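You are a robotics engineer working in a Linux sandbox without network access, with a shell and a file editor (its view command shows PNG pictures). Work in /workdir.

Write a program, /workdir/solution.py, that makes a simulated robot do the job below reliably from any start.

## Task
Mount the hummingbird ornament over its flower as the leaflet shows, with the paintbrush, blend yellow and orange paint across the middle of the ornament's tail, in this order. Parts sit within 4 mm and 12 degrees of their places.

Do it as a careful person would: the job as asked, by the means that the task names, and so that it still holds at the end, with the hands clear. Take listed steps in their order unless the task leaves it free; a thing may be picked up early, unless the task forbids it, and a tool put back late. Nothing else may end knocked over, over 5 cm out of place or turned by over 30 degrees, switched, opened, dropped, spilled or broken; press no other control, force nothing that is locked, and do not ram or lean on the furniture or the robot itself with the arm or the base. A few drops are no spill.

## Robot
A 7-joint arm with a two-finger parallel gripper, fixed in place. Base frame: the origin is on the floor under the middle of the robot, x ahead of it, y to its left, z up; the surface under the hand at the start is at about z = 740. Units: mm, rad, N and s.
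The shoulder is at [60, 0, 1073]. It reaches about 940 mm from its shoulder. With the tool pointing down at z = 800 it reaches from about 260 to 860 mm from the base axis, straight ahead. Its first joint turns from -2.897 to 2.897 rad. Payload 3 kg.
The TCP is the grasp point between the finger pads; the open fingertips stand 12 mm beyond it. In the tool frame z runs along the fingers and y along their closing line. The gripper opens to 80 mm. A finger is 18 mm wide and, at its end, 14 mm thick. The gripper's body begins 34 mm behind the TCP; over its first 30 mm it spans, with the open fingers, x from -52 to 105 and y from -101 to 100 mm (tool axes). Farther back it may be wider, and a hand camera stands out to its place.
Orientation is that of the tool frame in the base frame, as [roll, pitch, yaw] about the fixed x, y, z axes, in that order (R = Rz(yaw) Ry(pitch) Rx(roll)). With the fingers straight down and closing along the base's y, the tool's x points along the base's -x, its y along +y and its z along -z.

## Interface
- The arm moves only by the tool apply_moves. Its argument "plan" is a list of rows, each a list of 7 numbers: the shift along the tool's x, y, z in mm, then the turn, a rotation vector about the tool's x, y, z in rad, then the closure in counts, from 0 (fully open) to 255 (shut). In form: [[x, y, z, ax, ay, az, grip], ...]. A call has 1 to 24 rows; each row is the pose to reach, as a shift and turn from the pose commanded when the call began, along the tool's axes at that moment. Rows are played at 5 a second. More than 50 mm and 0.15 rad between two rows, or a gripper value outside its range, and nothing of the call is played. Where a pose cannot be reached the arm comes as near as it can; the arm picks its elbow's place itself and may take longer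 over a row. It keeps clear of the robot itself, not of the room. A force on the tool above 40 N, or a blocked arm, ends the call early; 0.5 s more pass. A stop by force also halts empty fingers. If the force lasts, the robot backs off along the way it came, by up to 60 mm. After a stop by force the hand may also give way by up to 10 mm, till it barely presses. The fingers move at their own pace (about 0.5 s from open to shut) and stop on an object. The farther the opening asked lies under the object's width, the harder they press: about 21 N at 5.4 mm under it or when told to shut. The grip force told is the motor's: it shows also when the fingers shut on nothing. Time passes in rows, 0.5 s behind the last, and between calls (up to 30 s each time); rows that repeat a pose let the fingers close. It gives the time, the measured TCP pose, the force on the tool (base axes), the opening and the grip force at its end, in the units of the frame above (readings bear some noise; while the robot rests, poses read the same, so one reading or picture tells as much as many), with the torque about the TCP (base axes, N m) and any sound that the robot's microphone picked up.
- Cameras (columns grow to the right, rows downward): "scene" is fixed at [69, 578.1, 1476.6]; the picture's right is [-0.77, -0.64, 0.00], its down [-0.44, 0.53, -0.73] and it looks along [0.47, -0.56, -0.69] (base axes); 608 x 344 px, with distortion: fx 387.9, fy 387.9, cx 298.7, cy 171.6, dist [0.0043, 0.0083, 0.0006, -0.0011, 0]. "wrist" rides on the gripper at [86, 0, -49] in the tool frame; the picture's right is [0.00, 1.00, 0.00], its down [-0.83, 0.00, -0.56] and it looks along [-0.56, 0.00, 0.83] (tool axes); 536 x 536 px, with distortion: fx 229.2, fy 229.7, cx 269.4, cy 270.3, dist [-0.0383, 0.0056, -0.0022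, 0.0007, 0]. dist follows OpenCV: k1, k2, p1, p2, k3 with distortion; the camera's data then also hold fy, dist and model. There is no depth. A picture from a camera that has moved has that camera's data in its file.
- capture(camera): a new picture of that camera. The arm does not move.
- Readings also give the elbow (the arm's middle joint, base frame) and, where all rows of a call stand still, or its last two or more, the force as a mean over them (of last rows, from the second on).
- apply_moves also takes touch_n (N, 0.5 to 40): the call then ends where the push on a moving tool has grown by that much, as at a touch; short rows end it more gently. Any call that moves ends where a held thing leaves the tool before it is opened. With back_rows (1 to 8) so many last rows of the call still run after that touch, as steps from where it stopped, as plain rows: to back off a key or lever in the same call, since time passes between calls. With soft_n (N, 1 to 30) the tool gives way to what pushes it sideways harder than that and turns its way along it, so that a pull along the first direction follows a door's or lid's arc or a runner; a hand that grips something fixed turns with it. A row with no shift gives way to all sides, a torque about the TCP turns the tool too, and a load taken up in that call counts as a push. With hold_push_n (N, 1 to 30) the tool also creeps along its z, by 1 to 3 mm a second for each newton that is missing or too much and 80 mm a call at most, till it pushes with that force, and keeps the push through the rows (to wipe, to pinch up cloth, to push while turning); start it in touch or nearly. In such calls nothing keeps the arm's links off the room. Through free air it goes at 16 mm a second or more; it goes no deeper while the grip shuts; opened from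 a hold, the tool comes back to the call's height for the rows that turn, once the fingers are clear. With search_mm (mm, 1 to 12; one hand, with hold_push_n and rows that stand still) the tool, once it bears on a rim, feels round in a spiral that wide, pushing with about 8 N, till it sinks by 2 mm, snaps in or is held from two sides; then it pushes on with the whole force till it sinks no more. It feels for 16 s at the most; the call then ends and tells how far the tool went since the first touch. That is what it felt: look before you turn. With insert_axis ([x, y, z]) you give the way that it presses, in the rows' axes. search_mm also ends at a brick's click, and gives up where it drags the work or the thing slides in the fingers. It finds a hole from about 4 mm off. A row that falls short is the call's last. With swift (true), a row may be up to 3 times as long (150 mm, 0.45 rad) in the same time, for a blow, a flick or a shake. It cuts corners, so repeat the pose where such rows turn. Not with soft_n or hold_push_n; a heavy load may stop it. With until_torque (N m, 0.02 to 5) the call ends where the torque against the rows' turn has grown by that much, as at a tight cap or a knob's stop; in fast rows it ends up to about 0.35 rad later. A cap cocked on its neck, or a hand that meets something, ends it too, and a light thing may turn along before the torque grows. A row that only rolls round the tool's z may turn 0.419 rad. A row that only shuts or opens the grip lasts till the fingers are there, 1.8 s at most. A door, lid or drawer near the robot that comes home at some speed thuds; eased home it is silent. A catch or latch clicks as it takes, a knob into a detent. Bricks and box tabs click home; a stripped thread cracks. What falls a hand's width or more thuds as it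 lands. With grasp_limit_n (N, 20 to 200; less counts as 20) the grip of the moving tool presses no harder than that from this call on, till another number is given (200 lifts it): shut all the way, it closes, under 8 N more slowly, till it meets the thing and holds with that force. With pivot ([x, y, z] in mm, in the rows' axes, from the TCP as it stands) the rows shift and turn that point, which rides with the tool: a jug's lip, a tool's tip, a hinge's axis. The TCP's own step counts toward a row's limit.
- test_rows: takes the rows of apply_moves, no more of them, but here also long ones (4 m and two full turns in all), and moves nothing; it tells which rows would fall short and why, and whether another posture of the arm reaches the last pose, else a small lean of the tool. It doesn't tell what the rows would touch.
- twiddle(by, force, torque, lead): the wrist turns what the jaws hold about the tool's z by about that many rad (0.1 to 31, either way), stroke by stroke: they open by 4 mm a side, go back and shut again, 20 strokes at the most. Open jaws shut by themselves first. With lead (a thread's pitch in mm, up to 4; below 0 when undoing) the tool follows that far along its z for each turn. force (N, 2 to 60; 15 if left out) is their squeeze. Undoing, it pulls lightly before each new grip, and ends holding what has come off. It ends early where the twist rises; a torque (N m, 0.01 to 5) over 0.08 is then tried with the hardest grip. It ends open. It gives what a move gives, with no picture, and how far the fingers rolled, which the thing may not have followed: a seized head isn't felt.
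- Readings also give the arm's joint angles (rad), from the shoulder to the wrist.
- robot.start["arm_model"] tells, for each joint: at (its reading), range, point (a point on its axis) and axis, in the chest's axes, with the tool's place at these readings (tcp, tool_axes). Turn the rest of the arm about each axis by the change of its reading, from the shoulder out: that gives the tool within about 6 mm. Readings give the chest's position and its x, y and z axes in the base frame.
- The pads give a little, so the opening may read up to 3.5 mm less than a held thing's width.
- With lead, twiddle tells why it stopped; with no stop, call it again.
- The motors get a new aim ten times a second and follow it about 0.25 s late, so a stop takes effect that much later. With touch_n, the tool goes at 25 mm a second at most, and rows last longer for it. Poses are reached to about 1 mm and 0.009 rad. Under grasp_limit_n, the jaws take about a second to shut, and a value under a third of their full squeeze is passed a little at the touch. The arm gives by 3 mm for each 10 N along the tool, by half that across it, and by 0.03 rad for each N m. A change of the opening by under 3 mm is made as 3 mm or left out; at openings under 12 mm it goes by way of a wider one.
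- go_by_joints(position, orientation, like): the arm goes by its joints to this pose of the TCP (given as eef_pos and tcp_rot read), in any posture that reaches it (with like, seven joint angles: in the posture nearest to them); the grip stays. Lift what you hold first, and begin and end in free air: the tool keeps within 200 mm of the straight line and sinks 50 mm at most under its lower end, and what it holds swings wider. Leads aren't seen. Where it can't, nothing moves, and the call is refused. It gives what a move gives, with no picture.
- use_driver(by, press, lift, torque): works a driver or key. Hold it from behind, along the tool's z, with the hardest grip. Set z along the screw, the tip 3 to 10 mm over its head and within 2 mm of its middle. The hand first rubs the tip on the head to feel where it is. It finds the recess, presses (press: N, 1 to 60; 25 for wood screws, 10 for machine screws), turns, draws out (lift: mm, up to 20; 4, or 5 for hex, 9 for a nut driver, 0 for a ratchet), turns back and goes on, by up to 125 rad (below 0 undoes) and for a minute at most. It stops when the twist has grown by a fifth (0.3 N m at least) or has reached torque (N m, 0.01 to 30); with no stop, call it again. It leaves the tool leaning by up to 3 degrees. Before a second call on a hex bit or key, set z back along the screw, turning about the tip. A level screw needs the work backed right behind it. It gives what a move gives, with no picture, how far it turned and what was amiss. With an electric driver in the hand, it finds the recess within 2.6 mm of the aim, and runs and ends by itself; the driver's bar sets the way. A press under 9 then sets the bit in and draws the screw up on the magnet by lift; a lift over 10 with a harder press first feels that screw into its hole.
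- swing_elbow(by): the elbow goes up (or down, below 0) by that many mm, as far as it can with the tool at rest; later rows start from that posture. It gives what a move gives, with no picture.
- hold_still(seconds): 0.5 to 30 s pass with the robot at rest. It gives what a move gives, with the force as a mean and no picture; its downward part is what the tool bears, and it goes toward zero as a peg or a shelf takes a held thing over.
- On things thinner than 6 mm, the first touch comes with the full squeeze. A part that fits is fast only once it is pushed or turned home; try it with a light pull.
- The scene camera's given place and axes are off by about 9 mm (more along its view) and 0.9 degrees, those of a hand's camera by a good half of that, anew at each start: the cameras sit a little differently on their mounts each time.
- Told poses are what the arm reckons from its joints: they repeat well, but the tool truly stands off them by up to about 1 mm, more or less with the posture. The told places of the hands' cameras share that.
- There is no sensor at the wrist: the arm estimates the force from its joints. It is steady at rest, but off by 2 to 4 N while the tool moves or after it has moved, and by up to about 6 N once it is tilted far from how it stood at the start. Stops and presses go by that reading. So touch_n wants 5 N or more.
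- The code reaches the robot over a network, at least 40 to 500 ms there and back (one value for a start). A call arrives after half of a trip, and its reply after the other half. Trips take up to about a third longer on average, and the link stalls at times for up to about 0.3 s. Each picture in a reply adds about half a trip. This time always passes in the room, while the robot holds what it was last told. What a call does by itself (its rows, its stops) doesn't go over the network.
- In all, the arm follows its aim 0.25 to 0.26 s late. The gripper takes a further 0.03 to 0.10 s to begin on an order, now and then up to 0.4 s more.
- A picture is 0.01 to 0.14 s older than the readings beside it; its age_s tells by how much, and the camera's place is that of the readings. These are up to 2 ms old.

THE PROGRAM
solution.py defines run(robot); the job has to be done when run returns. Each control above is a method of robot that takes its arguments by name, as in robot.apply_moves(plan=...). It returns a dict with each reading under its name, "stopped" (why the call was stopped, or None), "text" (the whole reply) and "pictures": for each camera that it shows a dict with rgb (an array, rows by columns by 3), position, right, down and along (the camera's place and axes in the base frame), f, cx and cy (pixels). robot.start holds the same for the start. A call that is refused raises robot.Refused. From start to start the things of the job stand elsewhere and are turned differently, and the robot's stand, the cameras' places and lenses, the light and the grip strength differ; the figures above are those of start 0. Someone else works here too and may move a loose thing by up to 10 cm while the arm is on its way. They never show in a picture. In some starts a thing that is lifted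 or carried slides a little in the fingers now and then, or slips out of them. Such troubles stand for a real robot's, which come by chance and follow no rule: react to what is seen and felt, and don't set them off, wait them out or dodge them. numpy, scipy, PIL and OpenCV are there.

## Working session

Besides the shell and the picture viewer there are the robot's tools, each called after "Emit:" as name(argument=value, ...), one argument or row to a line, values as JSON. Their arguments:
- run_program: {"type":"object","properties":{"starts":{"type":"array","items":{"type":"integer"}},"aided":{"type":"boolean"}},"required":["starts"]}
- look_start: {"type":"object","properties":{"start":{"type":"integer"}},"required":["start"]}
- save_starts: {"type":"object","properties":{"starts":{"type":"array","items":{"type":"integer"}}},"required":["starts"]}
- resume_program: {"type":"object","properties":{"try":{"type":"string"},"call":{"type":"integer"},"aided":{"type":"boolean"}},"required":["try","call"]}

Start 0 reads:
time_s: 0.0
eef_pos: [445.8, -191.3, 1061.0]
tcp_rot: [-3.142, 0.0, -3.141]
contact_force: [0.0, 0.0, 0.0]
ft_torque: [0.0, 0.0, 0.0]
finger_gap: 80.2
gripper_force: 0.0
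joint angles: [0.0, -0.375, -0.435, 2.457, -0.182, 1.035, -0.314]
elbow: [14.0, -34.9, 1394.2]
chest position: [0.1, 0.2, 1073.0]
chest axes: [[1.0, 0.0, 0.0], [0.0, 1.0, 0.0], [0.0, 0.0, 1.0]]
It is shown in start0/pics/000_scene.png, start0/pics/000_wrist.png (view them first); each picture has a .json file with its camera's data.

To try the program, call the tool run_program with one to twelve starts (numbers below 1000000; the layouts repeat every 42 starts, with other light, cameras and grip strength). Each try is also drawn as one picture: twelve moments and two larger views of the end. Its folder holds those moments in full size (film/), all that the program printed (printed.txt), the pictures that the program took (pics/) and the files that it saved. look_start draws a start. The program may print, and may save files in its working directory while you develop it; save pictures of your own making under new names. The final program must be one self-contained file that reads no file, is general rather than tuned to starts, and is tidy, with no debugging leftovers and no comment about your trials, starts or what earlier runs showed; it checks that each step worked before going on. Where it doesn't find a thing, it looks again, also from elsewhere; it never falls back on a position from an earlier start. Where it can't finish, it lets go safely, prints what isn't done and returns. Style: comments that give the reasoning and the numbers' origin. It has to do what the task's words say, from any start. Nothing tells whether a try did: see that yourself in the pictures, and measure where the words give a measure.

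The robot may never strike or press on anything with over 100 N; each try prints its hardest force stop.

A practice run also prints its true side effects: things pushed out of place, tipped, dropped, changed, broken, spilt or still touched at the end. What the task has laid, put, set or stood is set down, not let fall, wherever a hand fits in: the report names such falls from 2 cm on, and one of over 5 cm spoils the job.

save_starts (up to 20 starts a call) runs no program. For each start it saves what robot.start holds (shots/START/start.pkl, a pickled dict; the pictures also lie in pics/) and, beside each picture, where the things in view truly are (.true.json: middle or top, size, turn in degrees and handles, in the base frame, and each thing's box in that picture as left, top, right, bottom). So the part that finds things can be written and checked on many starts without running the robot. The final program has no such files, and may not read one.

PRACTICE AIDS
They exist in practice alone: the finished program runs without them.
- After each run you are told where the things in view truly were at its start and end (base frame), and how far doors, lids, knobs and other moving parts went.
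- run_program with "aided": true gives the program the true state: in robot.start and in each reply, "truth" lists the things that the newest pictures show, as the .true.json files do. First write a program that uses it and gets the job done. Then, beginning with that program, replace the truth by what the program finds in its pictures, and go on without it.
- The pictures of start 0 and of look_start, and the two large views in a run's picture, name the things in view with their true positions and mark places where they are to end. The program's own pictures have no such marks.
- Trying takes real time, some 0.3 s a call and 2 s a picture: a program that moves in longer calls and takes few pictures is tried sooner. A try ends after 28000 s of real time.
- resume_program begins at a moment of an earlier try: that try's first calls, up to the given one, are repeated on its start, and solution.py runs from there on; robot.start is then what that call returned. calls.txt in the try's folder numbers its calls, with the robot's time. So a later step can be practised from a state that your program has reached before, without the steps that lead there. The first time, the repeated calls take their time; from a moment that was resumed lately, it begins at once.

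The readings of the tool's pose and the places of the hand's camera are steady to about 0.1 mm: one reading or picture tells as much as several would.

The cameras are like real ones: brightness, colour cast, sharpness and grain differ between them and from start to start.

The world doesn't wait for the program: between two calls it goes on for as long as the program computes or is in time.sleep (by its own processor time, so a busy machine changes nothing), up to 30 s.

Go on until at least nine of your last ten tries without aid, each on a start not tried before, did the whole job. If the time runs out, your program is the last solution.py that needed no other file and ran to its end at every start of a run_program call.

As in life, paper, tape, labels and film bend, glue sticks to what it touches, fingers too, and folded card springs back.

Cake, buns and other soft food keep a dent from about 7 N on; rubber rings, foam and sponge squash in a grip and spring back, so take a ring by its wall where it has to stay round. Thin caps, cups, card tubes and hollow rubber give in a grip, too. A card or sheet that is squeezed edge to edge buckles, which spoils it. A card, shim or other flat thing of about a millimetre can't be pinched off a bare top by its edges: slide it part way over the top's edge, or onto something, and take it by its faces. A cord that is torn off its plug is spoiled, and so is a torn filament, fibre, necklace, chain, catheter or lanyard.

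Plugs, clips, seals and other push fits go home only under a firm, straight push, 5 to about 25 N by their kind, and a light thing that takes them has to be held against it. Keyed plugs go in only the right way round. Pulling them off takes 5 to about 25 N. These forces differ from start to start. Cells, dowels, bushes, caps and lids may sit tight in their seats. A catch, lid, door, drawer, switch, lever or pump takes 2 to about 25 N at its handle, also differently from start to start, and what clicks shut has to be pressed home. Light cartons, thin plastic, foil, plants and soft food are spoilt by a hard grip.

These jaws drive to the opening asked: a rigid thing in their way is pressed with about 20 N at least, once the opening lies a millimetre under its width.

```bash
cd /workdir; ls -laR . | head -50; cat start0/pics/*.json; nproc; python3 -c "import cv2, scipy, numpy; print(cv2.__version__, scipy.__version__, numpy.__version__)"
```

```text
.:
total 16
drwxr-xr-x  4 agent agent 4096 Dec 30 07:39 .
drwxr-xr-x 22 root  root  4096 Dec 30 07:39 ..
drwxr-xr-x  2 agent agent 4096 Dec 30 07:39 pics
drwxr-xr-x  3 agent agent 4096 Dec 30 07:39 start0

./pics:
total 8
drwxr-xr-x 2 agent agent 4096 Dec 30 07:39 .
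drwxr-xr-x 4 agent agent 4096 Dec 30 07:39 ..

./start0:
total 12
drwxr-xr-x 3 agent agent 4096 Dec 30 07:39 .
drwxr-xr-x 4 agent agent 4096 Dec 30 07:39 ..
drwxr-xr-x 2 agent agent 4096 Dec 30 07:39 pics

./start0/pics:
total 632
drwxr-xr-x 2 agent agent   4096 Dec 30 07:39 .
drwxr-xr-x 3 agent agent   4096 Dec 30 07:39 ..
-rw-r--r-- 1 agent agent    274 Jan  1  1970 000_scene.json
-rw-r--r-- 1 agent agent 288872 Jan  1  1970 000_scene.png
-rw-r--r-- 1 agent agent    273 Jan  1  1970 000_wrist.json
-rw-r--r-- 1 agent agent 336970 Jan  1  1970 000_wrist.png
{"position": [69.0, 578.1, 1476.6], "right": [-0.7674, -0.6411, 0.0], "down": [-0.4397, 0.5262, -0.7279], "along": [0.4667, -0.5586, -0.6857], "f": 387.9, "cx": 298.7, "cy": 171.6, "fy": 387.9, "dist": [0.0043, 0.0083, 0.0006, -0.0011, 0], "model": "radial", "age_s": 0.076}{"position": [359.7, -190.7, 1109.8], "right": [-0.0009, 1.0, -0.001], "down": [0.8274, 0.0013, 0.5617], "along": [0.5617, -0.0004, -0.8274], "f": 229.2, "cx": 269.4, "cy": 270.3, "fy": 229.7, "dist": [-0.0383, 0.0056, -0.0022, 0.0007, 0], "model": "radial", "age_s": 0.02}2
4.12.0 1.16.1 2.3.5
```

View /workdir/start0/pics/000_scene.png

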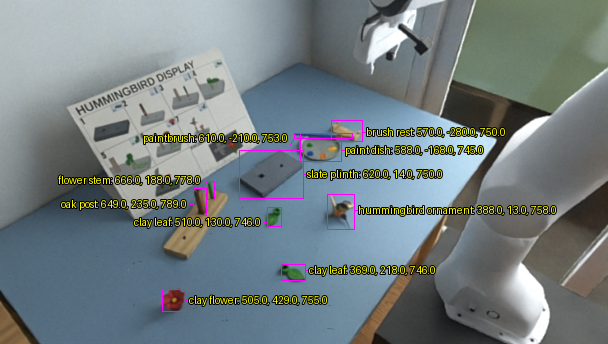

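View /workdir/start0/pics/000_wrist.png

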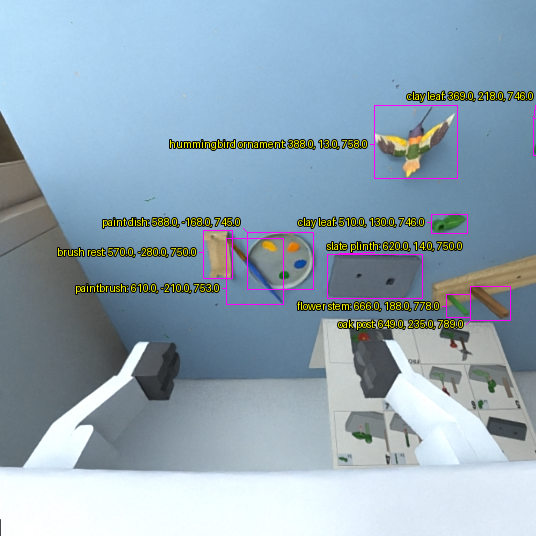

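Emit:
save_starts(
  starts=[0,1,2,3,4,5,6,7,8,9,10,11,12,13,14,15,16,17,18,19],
)

```text
shots/0: start.pkl, pics/000_scene.true.json, pics/000_wrist.true.json
shots/1: start.pkl, pics/000_scene.true.json, pics/000_wrist.true.json
shots/2: start.pkl, pics/000_scene.true.json, pics/000_wrist.true.json
shots/3: start.pkl, pics/000_scene.true.json, pics/000_wrist.true.json
shots/4: start.pkl, pics/000_scene.true.json, pics/000_wrist.true.json
shots/5: start.pkl, pics/000_scene.true.json, pics/000_wrist.true.json
shots/6: start.pkl, pics/000_scene.true.json, pics/000_wrist.true.json
shots/7: start.pkl, pics/000_scene.true.json, pics/000_wrist.true.json
shots/8: start.pkl, pics/000_scene.true.json, pics/000_wrist.true.json
shots/9: start.pkl, pics/000_scene.true.json, pics/000_wrist.true.json
shots/10: start.pkl, pics/000_scene.true.json, pics/000_wrist.true.json
shots/11: start.pkl, pics/000_scene.true.json, pics/000_wrist.true.json
shots/12: start.pkl, pics/000_scene.true.json, pics/000_wrist.true.json
shots/13: start.pkl, pics/000_scene.true.json, pics/000_wrist.true.json
shots/14: start.pkl, pics/000_scene.true.json, pics/000_wrist.true.json
shots/15: start.pkl, pics/000_scene.true.json, pics/000_wrist.true.json
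shots/16: start.pkl, pics/000_scene.true.json, pics/000_wrist.true.json
shots/17: start.pkl, pics/000_scene.true.json, pics/000_wrist.true.json
shots/18: start.pkl, pics/000_scene.true.json, pics/000_wrist.true.json
shots/19: start.pkl, pics/000_scene.true.json, pics/000_wrist.true.json
```

Emit:
look_start(
  start=1,
)

```text
time_s: 0.0
eef_pos: [372.4, 412.6, 1008.2]
tcp_rot: [3.141, 0.0, 3.142]
contact_force: [0.0, 0.0, 0.0]
ft_torque: [0.0, 0.0, 0.0]
finger_gap: 80.0
gripper_force: 0.1
joint angles: [0.92, -0.014, 0.003, 2.258, 0.0, 0.897, 0.923]
elbow: [107.0, 62.0, 1389.9]
chest position: [-0.0, 0.1, 1073.1]
chest axes: [[1.0, -0.0002, 0.0], [0.0002, 1.0, 0.0], [0.0, 0.0, 1.0]]
pictures: runs/002_start1/pics/000_scene.png, runs/002_start1/pics/000_wrist.png
```

```bash
cd /workdir; ls shots/0 shots/0/pics; cat shots/0/pics/000_scene.true.json; echo; python3 -c "
import pickle
d=pickle.load(open('shots/0/start.pkl','rb'))
for k,v in d.items():
    if k=='pictures':
        for c,p in v.items(): print(c,{a:(b if a!='rgb' else b.shape) for a,b in p.items()})
    else: print(k,v)
"
```

```text
shots/0:
pics
start.pkl

shots/0/pics:
000_scene.json
000_scene.png
000_scene.true.json
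000_wrist.json
000_wrist.png
000_wrist.true.json
{"time_s": 0.0, "things": [{"name": "slate plinth", "centre": [620.0, 14.0, 750.0], "size": [160.0, 90.0, 20.0], "yaw": -92.0, "tilt": 0, "foot_top_z": [740.0, 760.0], "box": [239, 150, 303, 198]}, {"name": "oak post", "centre": [649.0, 235.0, 789.0], "size": [14.0, 14.0, 90.0], "yaw": -70.0, "tilt": 0, "foot_top_z": [744.0, 834.0], "box": [193, 188, 206, 215]}, {"name": "flower stem", "centre": [666.0, 188.0, 778.0], "size": [8.0, 8.0, 68.0], "yaw": -70.0, "tilt": 0, "foot_top_z": [744.0, 812.0], "box": [207, 181, 214, 199]}, {"name": "clay leaf", "centre": [510.0, 130.0, 746.0], "size": [58.0, 29.0, 13.0], "yaw": 104.0, "tilt": 0, "foot_top_z": [740.0, 753.0], "box": [267, 207, 281, 226]}, {"name": "clay leaf", "centre": [369.0, 218.0, 746.0], "size": [58.0, 29.0, 13.0], "yaw": -167.0, "tilt": 0, "foot_top_z": [740.0, 753.0], "box": [281, 264, 305, 280]}, {"name": "clay flower", "centre": [505.0, 429.0, 755.0], "size": [43.0, 43.0, 30.0], "yaw": 115.0, "tilt": 0, "foot_top_z": [740.0, 770.0], "box": [162, 289, 185, 311]}, {"name": "hummingbird ornament", "centre": [388.0, 13.0, 758.0], "size": [97.0, 93.0, 66.0], "yaw": 173.0, "tilt": 51, "foot_top_z": [685.0, 830.0], "box": [327, 194, 354, 229]}, {"name": "paintbrush", "centre": [610.0, -210.0, 753.0], "size": [179.0, 10.0, 10.0], "yaw": -146.0, "tilt": 2, "foot_top_z": [747.0, 760.0], "box": [294, 133, 352, 138]}, {"name": "paint dish", "centre": [588.0, -168.0, 745.0], "size": [126.0, 126.0, 9.0], "yaw": 4.0, "tilt": 0, "foot_top_z": [740.0, 749.0], "box": [300, 133, 341, 161]}, {"name": "brush rest", "centre": [570.0, -280.0, 750.0], "size": [90.0, 40.0, 20.0], "yaw": 0.0, "tilt": 0, "foot_top_z": [740.0, 760.0], "box": [331, 120, 362, 141]}]}
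stopped None
text time_s: 0.0
eef_pos: [445.8, -191.3, 1061.0]
tcp_rot: [-3.142, 0.0, -3.141]
contact_force: [0.0, 0.0, 0.0]
ft_torque: [0.0, 0.0, 0.0]
finger_gap: 80.2
gripper_force: 0.0
joint angles: [0.0, -0.375, -0.435, 2.457, -0.182, 1.035, -0.314]
elbow: [14.0, -34.9, 1394.2]
chest position: [0.1, 0.2, 1073.0]
chest axes: [[1.0, 0.0, 0.0], [0.0, 1.0, 0.0], [0.0, 0.0, 1.0]]
time_s 0.0
eef_pos [445.8, -191.3, 1061.0]
tcp_rot [-3.142, 0.0, -3.141]
contact_force [0.0, 0.0, 0.0]
ft_torque [0.0, 0.0, 0.0]
finger_gap 80.2
gripper_force 0.0
joint angles [0.0, -0.375, -0.435, 2.457, -0.182, 1.035, -0.314]
elbow [14.0, -34.9, 1394.2]
chest position [0.1, 0.2, 1073.0]
chest axes [[1.0, 0.0, 0.0], [0.0, 1.0, 0.0], [0.0, 0.0, 1.0]]
scene {'position': array([  69. ,  578.1, 1476.6]), 'right': array([-0.7674, -0.6411,  0.    ]), 'down': array([-0.4397,  0.5262, -0.7279]), 'along': array([ 0.4667, -0.5586, -0.6857]), 'f': 387.9, 'cx': 298.7, 'cy': 171.6, 'fy': 387.9, 'dist': array([ 0.0043,  0.0083,  0.0006, -0.0011,  0.    ]), 'model': 'radial', 'age_s': 0.076, 'rgb': (344, 608, 3)}
wrist {'position': array([ 359.7, -190.7, 1109.8]), 'right': array([-9.e-04,  1.e+00, -1.e-03]), 'down': array([0.8274, 0.0013, 0.5617]), 'along': array([ 5.617e-01, -4.000e-04, -8.274e-01]), 'f': 229.2, 'cx': 269.4, 'cy': 270.3, 'fy': 229.7, 'dist': array([-0.0383,  0.0056, -0.0022,  0.0007,  0.    ]), 'model': 'radial', 'age_s': 0.02, 'rgb': (536, 536, 3)}
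arm_model {'at': [-0.00087, -0.37577, -0.43459, 2.45812, -0.18099, 1.03428, -0.31486], 'range': [[-2.86234, 2.86234], [-1.72788, 1.72788], [-2.86234, 2.86234], [0.10472, 3.03687], [-2.86234, 2.86234], [-0.57596, 3.12414], [-3.64774, 2.07694]], 'point': [[60.0, 0.0, 0.0], [60.0, 0.0, 0.0], [-55.9, 0.1, 294.0], [13.6, -34.7, 321.4], [362.2, -164.0, 194.9], [362.2, -164.0, 194.9], [445.9, -191.3, 87.9]], 'axis': [[0.0, 0.0, 1.0], [0.0009, 1.0, 0.0], [-0.3669, 0.0003, 0.9303], [0.3924, 0.9067, 0.1545], [0.8171, -0.2666, -0.5112], [0.31, 0.9507, -0.0002], [-0.0001, -0.0002, -1.0]], 'slides': [False, False, False, False, False, False, False], 'tcp': [445.9, -191.3, -12.1], 'tool_axes': [[-1.0, 0.0003, 0.0001], [0.0003, 1.0, -0.0002], [-0.0001, -0.0002, -1.0]]}
```

View /workdir/runs/002_start1/pics/000_scene.png

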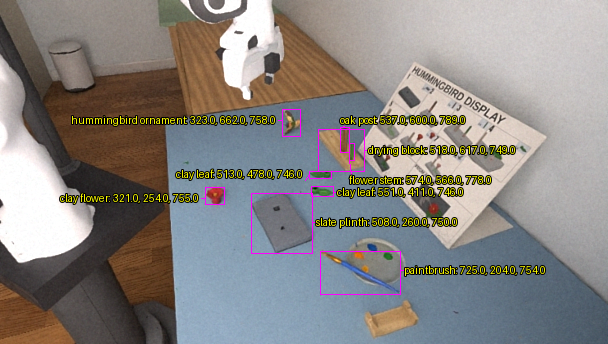

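View /workdir/runs/002_start1/pics/000_wrist.png

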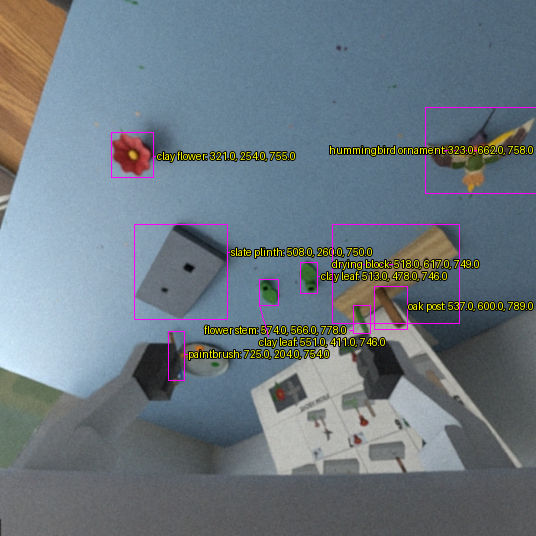

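```bash
cd /workdir; mkdir -p dev; cat > dev/mont.py <<'E'
import sys, cv2, numpy as np
def mont(files, out, cols, scale=1.0):
    ims=[cv2.imread(f) if isinstance(f,str) else f for f in files]
    ims=[cv2.resize(i,None,fx=scale,fy=scale,interpolation=cv2.INTER_CUBIC if scale>1 else cv2.INTER_AREA) for i in ims]
    h=max(i.shape[0] for i in ims); w=max(i.shape[1] for i in ims)
    rows=(len(ims)+cols-1)//cols
    M=np.zeros((rows*h,cols*w,3),np.uint8)
    for k,i in enumerate(ims):
        M[k//cols*h:k//cols*h+i.shape[0],k%cols*w:k%cols*w+i.shape[1]]=i
    cv2.imwrite(out,M)
if __name__=='__main__':
    mont(sys.argv[4:],sys.argv[1],int(sys.argv[2]),float(sys.argv[3]))
E
python3 dev/mont.py dev/a.png 3 1 $(for i in 0 1 2 3 4 5 6 7 8 9 10 11; do echo shots/$i/pics/000_scene.png; done)
python3 dev/mont.py dev/b.png 4 0.9 $(for i in 0 1 2 3 4 5 6 7 8 9 10 11; do echo shots/$i/pics/000_wrist.png; done)
```

```text
(no output)
```

View /workdir/dev/a.png

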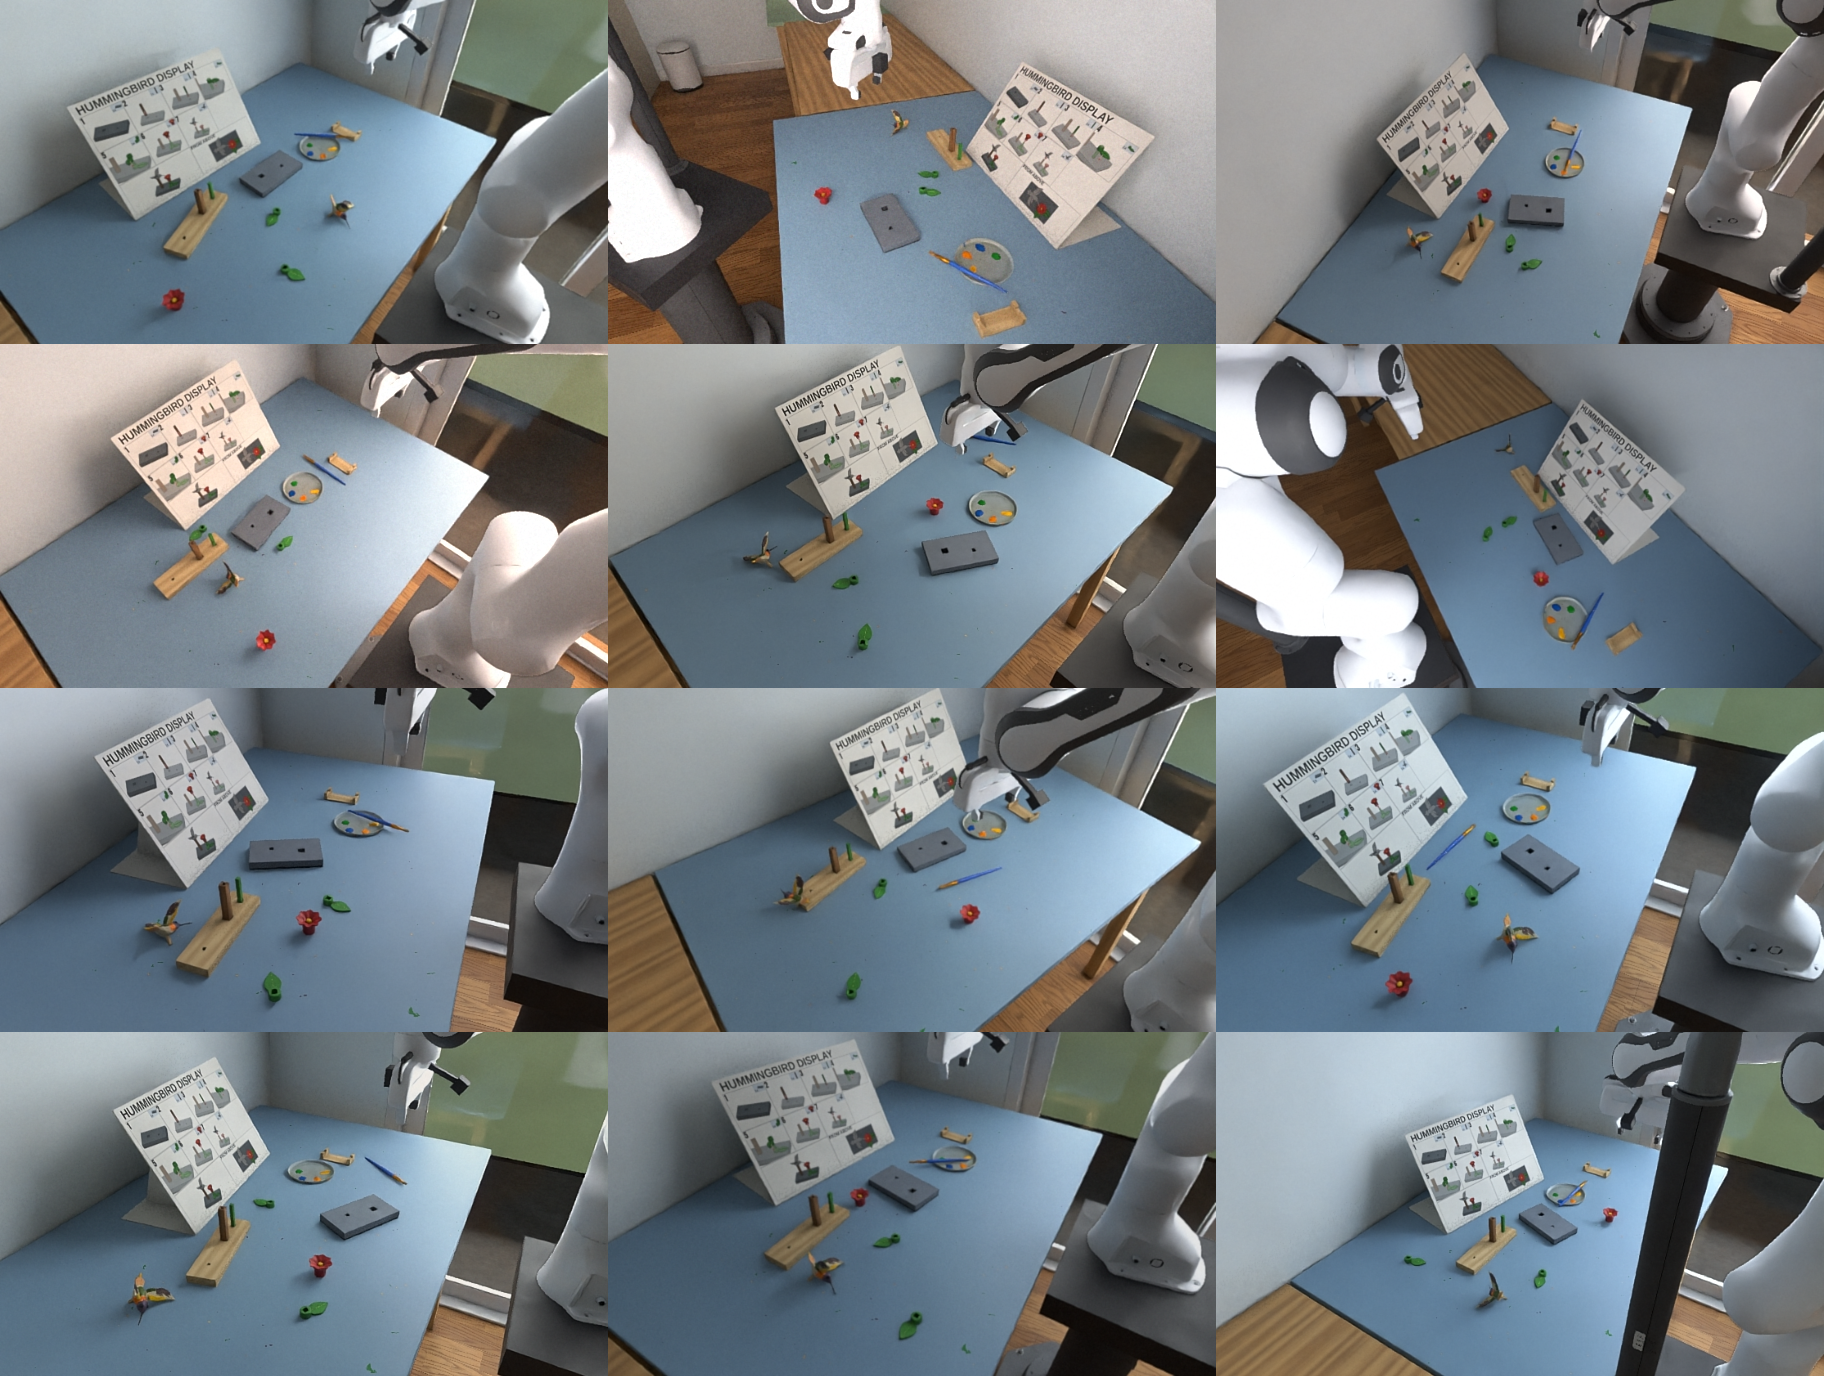

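View /workdir/dev/b.png

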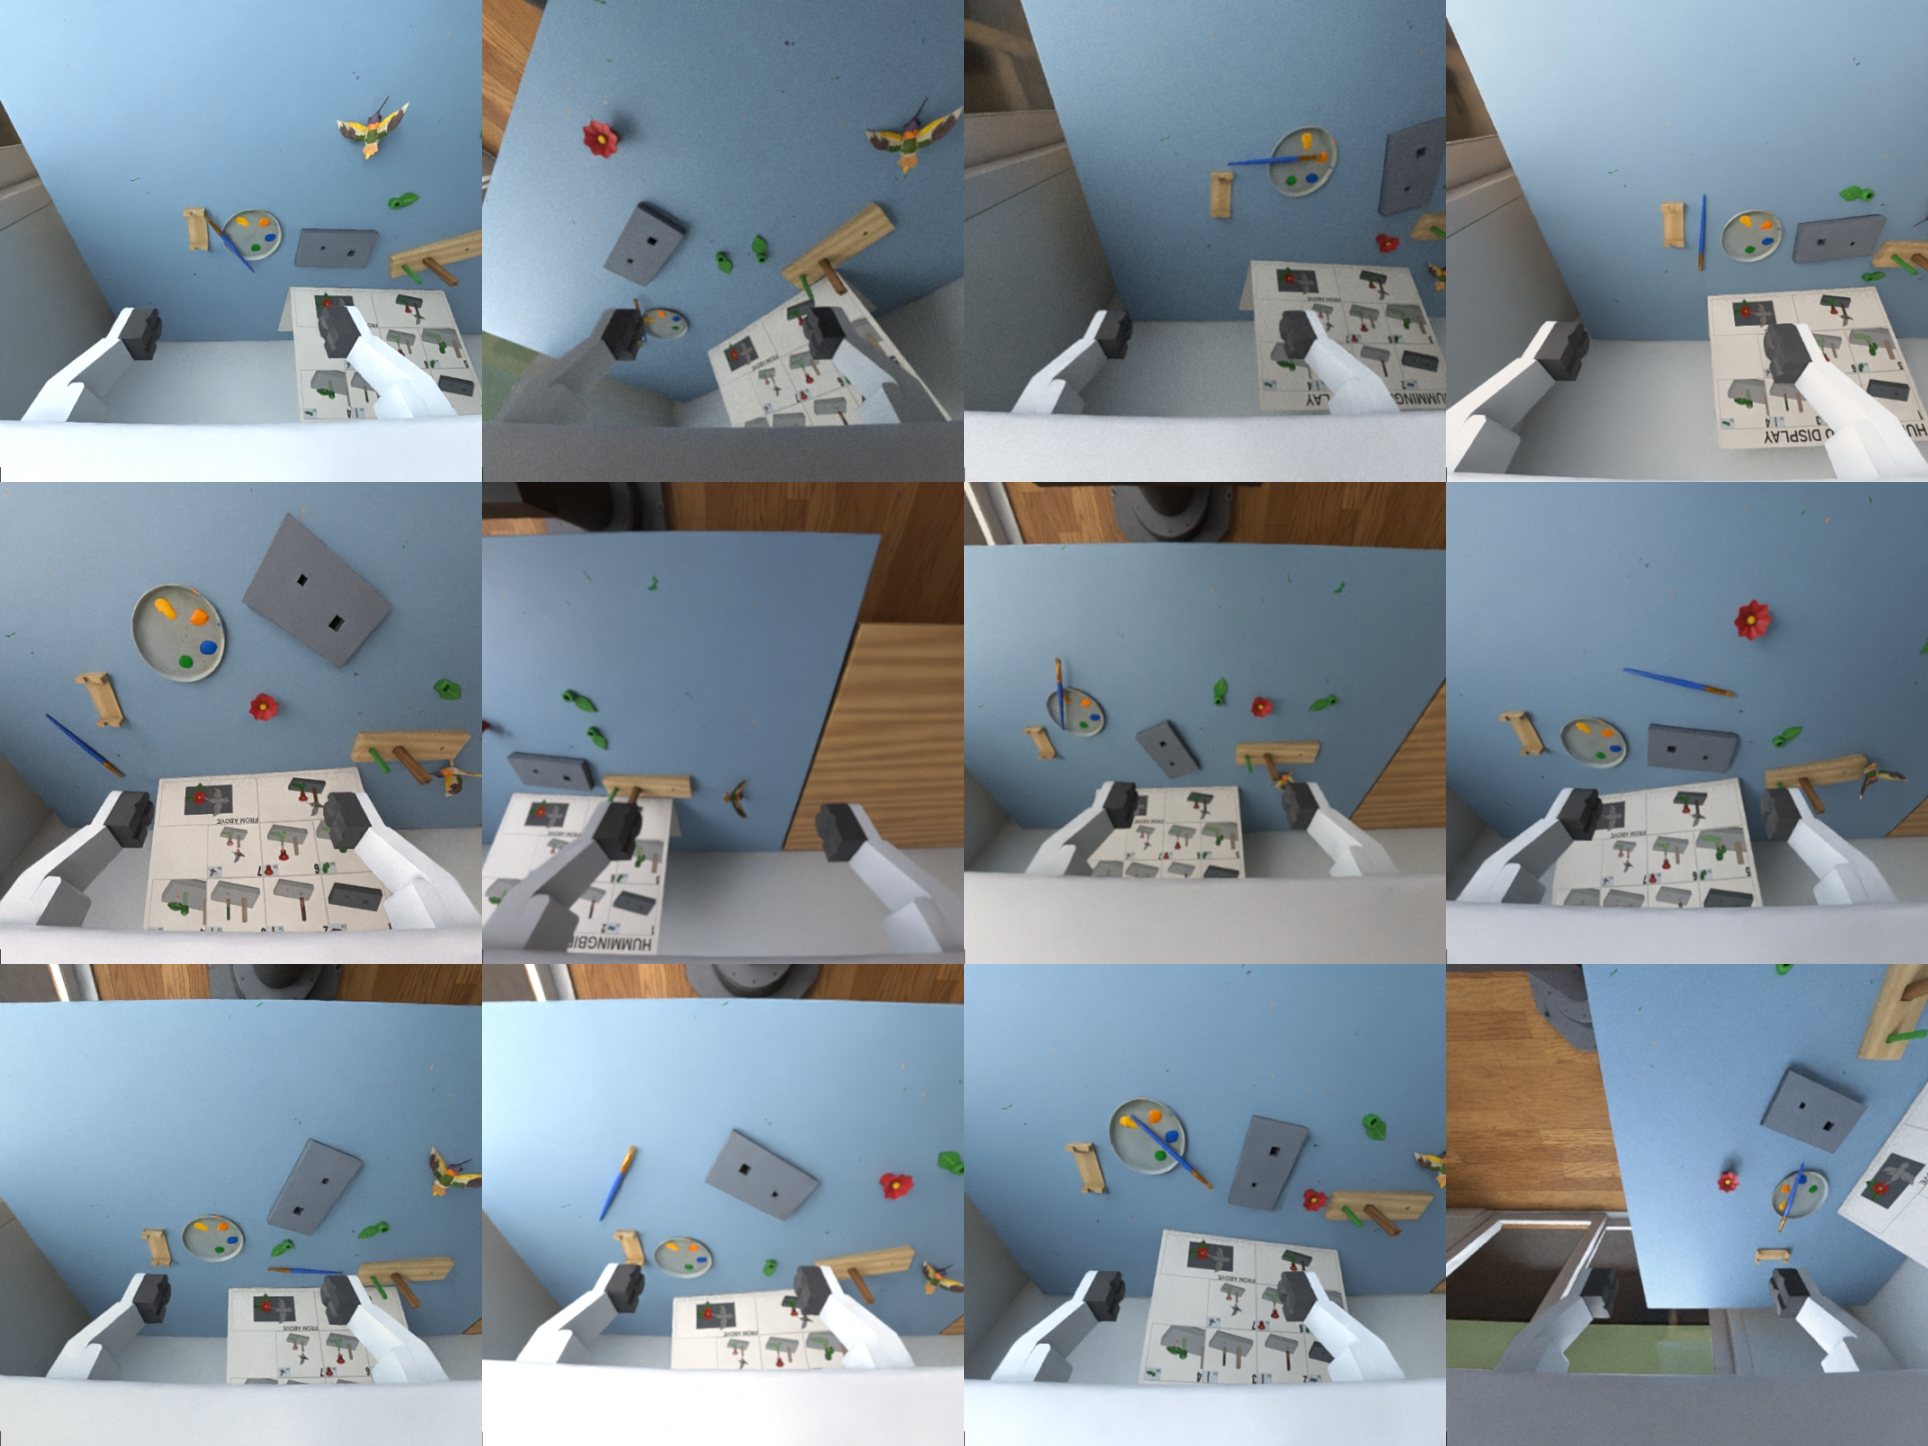

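Emit:
save_starts(
  starts=[20,21,22,23,24,25,26,27,28,29,30,31,32,33,34,35,36,37,38,39],
)

```text
shots/20: start.pkl, pics/000_scene.true.json, pics/000_wrist.true.json
shots/21: start.pkl, pics/000_scene.true.json, pics/000_wrist.true.json
shots/22: start.pkl, pics/000_scene.true.json, pics/000_wrist.true.json
shots/23: start.pkl, pics/000_scene.true.json, pics/000_wrist.true.json
shots/24: start.pkl, pics/000_scene.true.json, pics/000_wrist.true.json
shots/25: start.pkl, pics/000_scene.true.json, pics/000_wrist.true.json
shots/26: start.pkl, pics/000_scene.true.json, pics/000_wrist.true.json
shots/27: start.pkl, pics/000_scene.true.json, pics/000_wrist.true.json
shots/28: start.pkl, pics/000_scene.true.json, pics/000_wrist.true.json
shots/29: start.pkl, pics/000_scene.true.json, pics/000_wrist.true.json
shots/30: start.pkl, pics/000_scene.true.json, pics/000_wrist.true.json
shots/31: start.pkl, pics/000_scene.true.json, pics/000_wrist.true.json
shots/32: start.pkl, pics/000_scene.true.json, pics/000_wrist.true.json
shots/33: start.pkl, pics/000_scene.true.json, pics/000_wrist.true.json
shots/34: start.pkl, pics/000_scene.true.json, pics/000_wrist.true.json
shots/35: start.pkl, pics/000_scene.true.json, pics/000_wrist.true.json
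shots/36: start.pkl, pics/000_scene.true.json, pics/000_wrist.true.json
shots/37: start.pkl, pics/000_scene.true.json, pics/000_wrist.true.json
shots/38: start.pkl, pics/000_scene.true.json, pics/000_wrist.true.json
shots/39: start.pkl, pics/000_scene.true.json, pics/000_wrist.true.json
```

Emit:
save_starts(
  starts=[40,41,42,43],
)

```text
shots/40: start.pkl, pics/000_scene.true.json, pics/000_wrist.true.json
shots/41: start.pkl, pics/000_scene.true.json, pics/000_wrist.true.json
shots/42: start.pkl, pics/000_scene.true.json, pics/000_wrist.true.json
shots/43: start.pkl, pics/000_scene.true.json, pics/000_wrist.true.json
```

```bash
cd /workdir; cat > dev/tr.py <<'E'
import json,pickle,numpy as np,sys
from scipy.spatial.transform import Rotation as Ro
def things(i):
    out=[]
    for c in ('scene','wrist'):
        for t in json.load(open(f'shots/{i}/pics/000_{c}.true.json'))['things']:
            if not any(o['name']==t['name'] and o['centre']==t['centre'] for o in out): out.append(t)
    return out
if __name__=='__main__':
  for i in range(44):
    d=pickle.load(open(f'shots/{i}/start.pkl','rb'))
    R=Ro.from_euler('xyz',d['tcp_rot']).as_matrix()
    w=d['pictures']['wrist']
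    s=f"{i:2d} tcp{np.round(d['eef_pos']).astype(int).tolist()} yaw{d['tcp_rot'][2]:.2f} cam{np.round(R.T@(w['position']-np.array(d['eef_pos']))).astype(int).tolist()} al{np.round(R.T@w['along'],2).tolist()} f{w['f']:.0f} sh{d['chest position'][2]:.0f} {w['rgb'].shape[:2]}"
    print(s)
E
python3 dev/tr.py
```

```text
 0 tcp[446, -191, 1061] yaw-3.14 cam[86, 1, -49] al[-0.56, -0.0, 0.83] f229 sh1073 (536, 536)
 1 tcp[372, 413, 1008] yaw3.14 cam[86, 1, -49] al[-0.56, -0.0, 0.83] f229 sh1073 (536, 536)
 2 tcp[512, -160, 1084] yaw-3.14 cam[86, 1, -49] al[-0.56, 0.0, 0.83] f229 sh1073 (536, 536)
 3 tcp[456, -254, 1061] yaw-3.14 cam[86, -1, -49] al[-0.56, -0.0, 0.83] f229 sh1073 (536, 536)
 4 tcp[544, 47, 997] yaw3.14 cam[86, 0, -49] al[-0.56, 0.0, 0.83] f229 sh1073 (536, 536)
 5 tcp[330, 451, 1027] yaw-3.14 cam[86, 1, -49] al[-0.56, 0.0, 0.83] f229 sh1073 (536, 536)
 6 tcp[388, 136, 1080] yaw3.14 cam[82, -1, -45] al[-0.56, -0.0, 0.83] f229 sh1073 (536, 536)
 7 tcp[479, 77, 999] yaw-3.14 cam[86, 1, -49] al[-0.56, -0.0, 0.83] f229 sh1073 (536, 536)
 8 tcp[400, -101, 1001] yaw-3.14 cam[86, 0, -49] al[-0.56, 0.0, 0.83] f229 sh1073 (536, 536)
 9 tcp[444, -86, 994] yaw3.14 cam[87, 1, -49] al[-0.56, 0.0, 0.83] f229 sh1073 (536, 536)
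10 tcp[503, -21, 1036] yaw-3.14 cam[86, -1, -49] al[-0.56, 0.0, 0.83] f229 sh1073 (536, 536)
11 tcp[388, 389, 1090] yaw-3.14 cam[86, 1, -49] al[-0.56, 0.0, 0.83] f229 sh1073 (536, 536)
12 tcp[465, -138, 982] yaw-3.14 cam[85, -1, -49] al[-0.56, -0.0, 0.83] f229 sh1073 (536, 536)
13 tcp[452, 81, 995] yaw3.14 cam[86, -1, -49] al[-0.56, 0.0, 0.83] f229 sh1073 (536, 536)
14 tcp[547, -29, 1016] yaw3.14 cam[86, -1, -49] al[-0.56, 0.0, 0.83] f229 sh1073 (536, 536)
15 tcp[487, 59, 1071] yaw-3.14 cam[85, -1, -49] al[-0.56, -0.0, 0.83] f229 sh1073 (536, 536)
16 tcp[551, -11, 1034] yaw-3.14 cam[87, 0, -49] al[-0.56, -0.0, 0.83] f229 sh1073 (536, 536)
17 tcp[420, 254, 984] yaw3.14 cam[87, 0, -49] al[-0.56, -0.0, 0.83] f229 sh1073 (536, 536)
18 tcp[483, 21, 1033] yaw-3.14 cam[85, 1, -49] al[-0.56, -0.0, 0.83] f229 sh1073 (536, 536)
19 tcp[519, -40, 1052] yaw3.14 cam[87, 0, -49] al[-0.56, -0.0, 0.83] f229 sh1073 (536, 536)
20 tcp[463, 52, 1078] yaw-3.14 cam[86, 1, -49] al[-0.56, 0.0, 0.83] f229 sh1073 (536, 536)
21 tcp[478, 185, 1000] yaw3.14 cam[85, 0, -49] al[-0.56, -0.0, 0.83] f229 sh1073 (536, 536)
22 tcp[436, 212, 1019] yaw-3.14 cam[87, 0, -49] al[-0.56, -0.0, 0.83] f229 sh1073 (536, 536)
23 tcp[244, 385, 998] yaw-3.14 cam[86, 0, -49] al[-0.56, -0.0, 0.83] f229 sh1073 (536, 536)
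24 tcp[56, 484, 1043] yaw-3.14 cam[85, 0, -49] al[-0.56, -0.0, 0.83] f229 sh1073 (536, 536)
25 tcp[431, 58, 1014] yaw3.14 cam[86, -1, -49] al[-0.56, 0.0, 0.83] f229 sh1073 (536, 536)
26 tcp[529, -36, 1075] yaw-3.14 cam[86, 0, -49] al[-0.56, -0.0, 0.83] f229 sh1073 (536, 536)
27 tcp[200, 345, 982] yaw3.14 cam[86, -1, -49] al[-0.56, 0.0, 0.83] f229 sh1073 (536, 536)
28 tcp[455, 29, 1018] yaw3.14 cam[86, 1, -49] al[-0.56, -0.0, 0.83] f229 sh1073 (536, 536)
29 tcp[374, 417, 1047] yaw-3.14 cam[87, 0, -49] al[-0.56, -0.0, 0.83] f229 sh1073 (536, 536)
30 tcp[400, 224, 1032] yaw-3.14 cam[85, 0, -49] al[-0.56, 0.0, 0.83] f229 sh1073 (536, 536)
31 tcp[537, -61, 1057] yaw-3.14 cam[87, 1, -49] al[-0.56, -0.0, 0.83] f229 sh1073 (536, 536)
32 tcp[376, 310, 1027] yaw3.14 cam[85, 0, -49] al[-0.56, -0.0, 0.83] f229 sh1073 (536, 536)
33 tcp[406, -264, 986] yaw-3.14 cam[86, 1, -49] al[-0.56, 0.0, 0.83] f229 sh1073 (536, 536)
34 tcp[325, 404, 1002] yaw-3.14 cam[87, -1, -49] al[-0.56, 0.0, 0.83] f229 sh1073 (536, 536)
35 tcp[487, -83, 1051] yaw-3.14 cam[86, 1, -49] al[-0.56, -0.0, 0.83] f229 sh1073 (536, 536)
36 tcp[403, -242, 1037] yaw3.14 cam[85, 0, -49] al[-0.56, 0.0, 0.83] f229 sh1073 (536, 536)
37 tcp[479, 79, 1086] yaw-3.14 cam[87, 0, -49] al[-0.56, -0.0, 0.83] f229 sh1073 (536, 536)
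38 tcp[457, 70, 1060] yaw-3.14 cam[87, 0, -49] al[-0.56, -0.0, 0.83] f229 sh1073 (536, 536)
39 tcp[2, 529, 1071] yaw3.14 cam[85, 0, -49] al[-0.56, -0.0, 0.83] f229 sh1073 (536, 536)
40 tcp[428, -174, 1085] yaw3.14 cam[85, 0, -49] al[-0.56, 0.0, 0.83] f229 sh1073 (536, 536)
41 tcp[375, -174, 1024] yaw3.14 cam[86, 1, -49] al[-0.56, 0.0, 0.83] f229 sh1073 (536, 536)
42 tcp[438, 210, 1051] yaw3.14 cam[87, 0, -49] al[-0.56, 0.0, 0.83] f229 sh1073 (536, 536)
43 tcp[388, 404, 1064] yaw3.14 cam[87, 1, -49] al[-0.56, -0.0, 0.83] f229 sh1073 (536, 536)
```

```bash
cd /workdir; for i in 0 3 5 6 9; do cat shots/$i/pics/000_wrist.json; echo; done; python3 - <<'E'
import pickle
for i in (0,3,5,6,9):
    d=pickle.load(open(f'shots/{i}/start.pkl','rb'))
    w=d['pictures']['wrist']; print(i,{k:v for k,v in w.items() if k!='rgb'}, d['eef_pos'])
E
cat dev/tr.py | tail -8
```

```text
{"position": [359.7, -190.7, 1109.8], "right": [-0.0009, 1.0, -0.001], "down": [0.8274, 0.0013, 0.5617], "along": [0.5617, -0.0004, -0.8274], "f": 229.2, "cx": 269.4, "cy": 270.3, "fy": 229.7, "dist": [-0.0383, 0.0056, -0.0022, 0.0007, 0], "model": "radial", "age_s": 0.02}
{"position": [369.8, -255.6, 1109.9], "right": [-0.0007, 1.0, 0.0003], "down": [0.8273, 0.0004, 0.5618], "along": [0.5618, 0.0006, -0.8273], "f": 229.2, "cx": 269.4, "cy": 270.3, "fy": 229.7, "dist": [-0.0383, 0.0056, -0.0022, 0.0007, 0], "model": "radial", "age_s": 0.109}
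{"position": [243.9, 451.8, 1076.3], "right": [-0.0004, 1.0, 0.001], "down": [0.8265, -0.0003, 0.5629], "along": [0.5629, 0.001, -0.8265], "f": 229.2, "cx": 269.4, "cy": 270.3, "fy": 229.7, "dist": [-0.0383, 0.0056, -0.0022, 0.0007, 0], "model": "radial", "age_s": 0.051}
{"position": [305.2, 135.1, 1124.8], "right": [-0.0001, 1.0, -0.0011], "down": [0.8257, 0.0006, 0.5642], "along": [0.5642, -0.0009, -0.8257], "f": 229.2, "cx": 269.4, "cy": 270.3, "fy": 229.7, "dist": [-0.0383, 0.0056, -0.0022, 0.0007, 0], "model": "radial", "age_s": 0.104}
{"position": [358.0, -85.1, 1043.5], "right": [-0.001, 1.0, -0.0006], "down": [0.8264, 0.0011, 0.5631], "along": [0.5631, 0.0001, -0.8264], "f": 229.2, "cx": 269.4, "cy": 270.3, "fy": 229.7, "dist": [-0.0383, 0.0056, -0.0022, 0.0007, 0], "model": "radial", "age_s": 0.02}
0 {'position': array([ 359.7, -190.7, 1109.8]), 'right': array([-9.e-04,  1.e+00, -1.e-03]), 'down': array([0.8274, 0.0013, 0.5617]), 'along': array([ 5.617e-01, -4.000e-04, -8.274e-01]), 'f': 229.2, 'cx': 269.4, 'cy': 270.3, 'fy': 229.7, 'dist': array([-0.0383,  0.0056, -0.0022,  0.0007,  0.    ]), 'model': 'radial', 'age_s': 0.02} [445.8, -191.3, 1061.0]
3 {'position': array([ 369.8, -255.6, 1109.9]), 'right': array([-7.e-04,  1.e+00,  3.e-04]), 'down': array([8.273e-01, 4.000e-04, 5.618e-01]), 'along': array([ 5.618e-01,  6.000e-04, -8.273e-01]), 'f': 229.2, 'cx': 269.4, 'cy': 270.3, 'fy': 229.7, 'dist': array([-0.0383,  0.0056, -0.0022,  0.0007,  0.    ]), 'model': 'radial', 'age_s': 0.109} [455.6, -254.5, 1060.6]
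5 {'position': array([ 243.9,  451.8, 1076.3]), 'right': array([-4.e-04,  1.e+00,  1.e-03]), 'down': array([ 8.265e-01, -3.000e-04,  5.629e-01]), 'along': array([ 0.5629,  0.001 , -0.8265]), 'f': 229.2, 'cx': 269.4, 'cy': 270.3, 'fy': 229.7, 'dist': array([-0.0383,  0.0056, -0.0022,  0.0007,  0.    ]), 'model': 'radial', 'age_s': 0.051} [329.5, 451.0, 1027.1]
6 {'position': array([ 305.2,  135.1, 1124.8]), 'right': array([-1.0e-04,  1.0e+00, -1.1e-03]), 'down': array([8.257e-01, 6.000e-04, 5.642e-01]), 'along': array([ 0.5642, -0.0009, -0.8257]), 'f': 229.2, 'cx': 269.4, 'cy': 270.3, 'fy': 229.7, 'dist': array([-0.0383,  0.0056, -0.0022,  0.0007,  0.    ]), 'model': 'radial', 'age_s': 0.104} [387.6, 135.8, 1080.1]
9 {'position': array([ 358. ,  -85.1, 1043.5]), 'right': array([-1.e-03,  1.e+00, -6.e-04]), 'down': array([0.8264, 0.0011, 0.5631]), 'along': array([ 5.631e-01,  1.000e-04, -8.264e-01]), 'f': 229.2, 'cx': 269.4, 'cy': 270.3, 'fy': 229.7, 'dist': array([-0.0383,  0.0056, -0.0022,  0.0007,  0.    ]), 'model': 'radial', 'age_s': 0.02} [444.5, -85.9, 994.3]
    return out
if __name__=='__main__':
  for i in range(44):
    d=pickle.load(open(f'shots/{i}/start.pkl','rb'))
    R=Ro.from_euler('xyz',d['tcp_rot']).as_matrix()
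    w=d['pictures']['wrist']
    s=f"{i:2d} tcp{np.round(d['eef_pos']).astype(int).tolist()} yaw{d['tcp_rot'][2]:.2f} cam{np.round(R.T@(w['position']-np.array(d['eef_pos']))).astype(int).tolist()} al{np.round(R.T@w['along'],2).tolist()} f{w['f']:.0f} sh{d['chest position'][2]:.0f} {w['rgb'].shape[:2]}"
    print(s)
```

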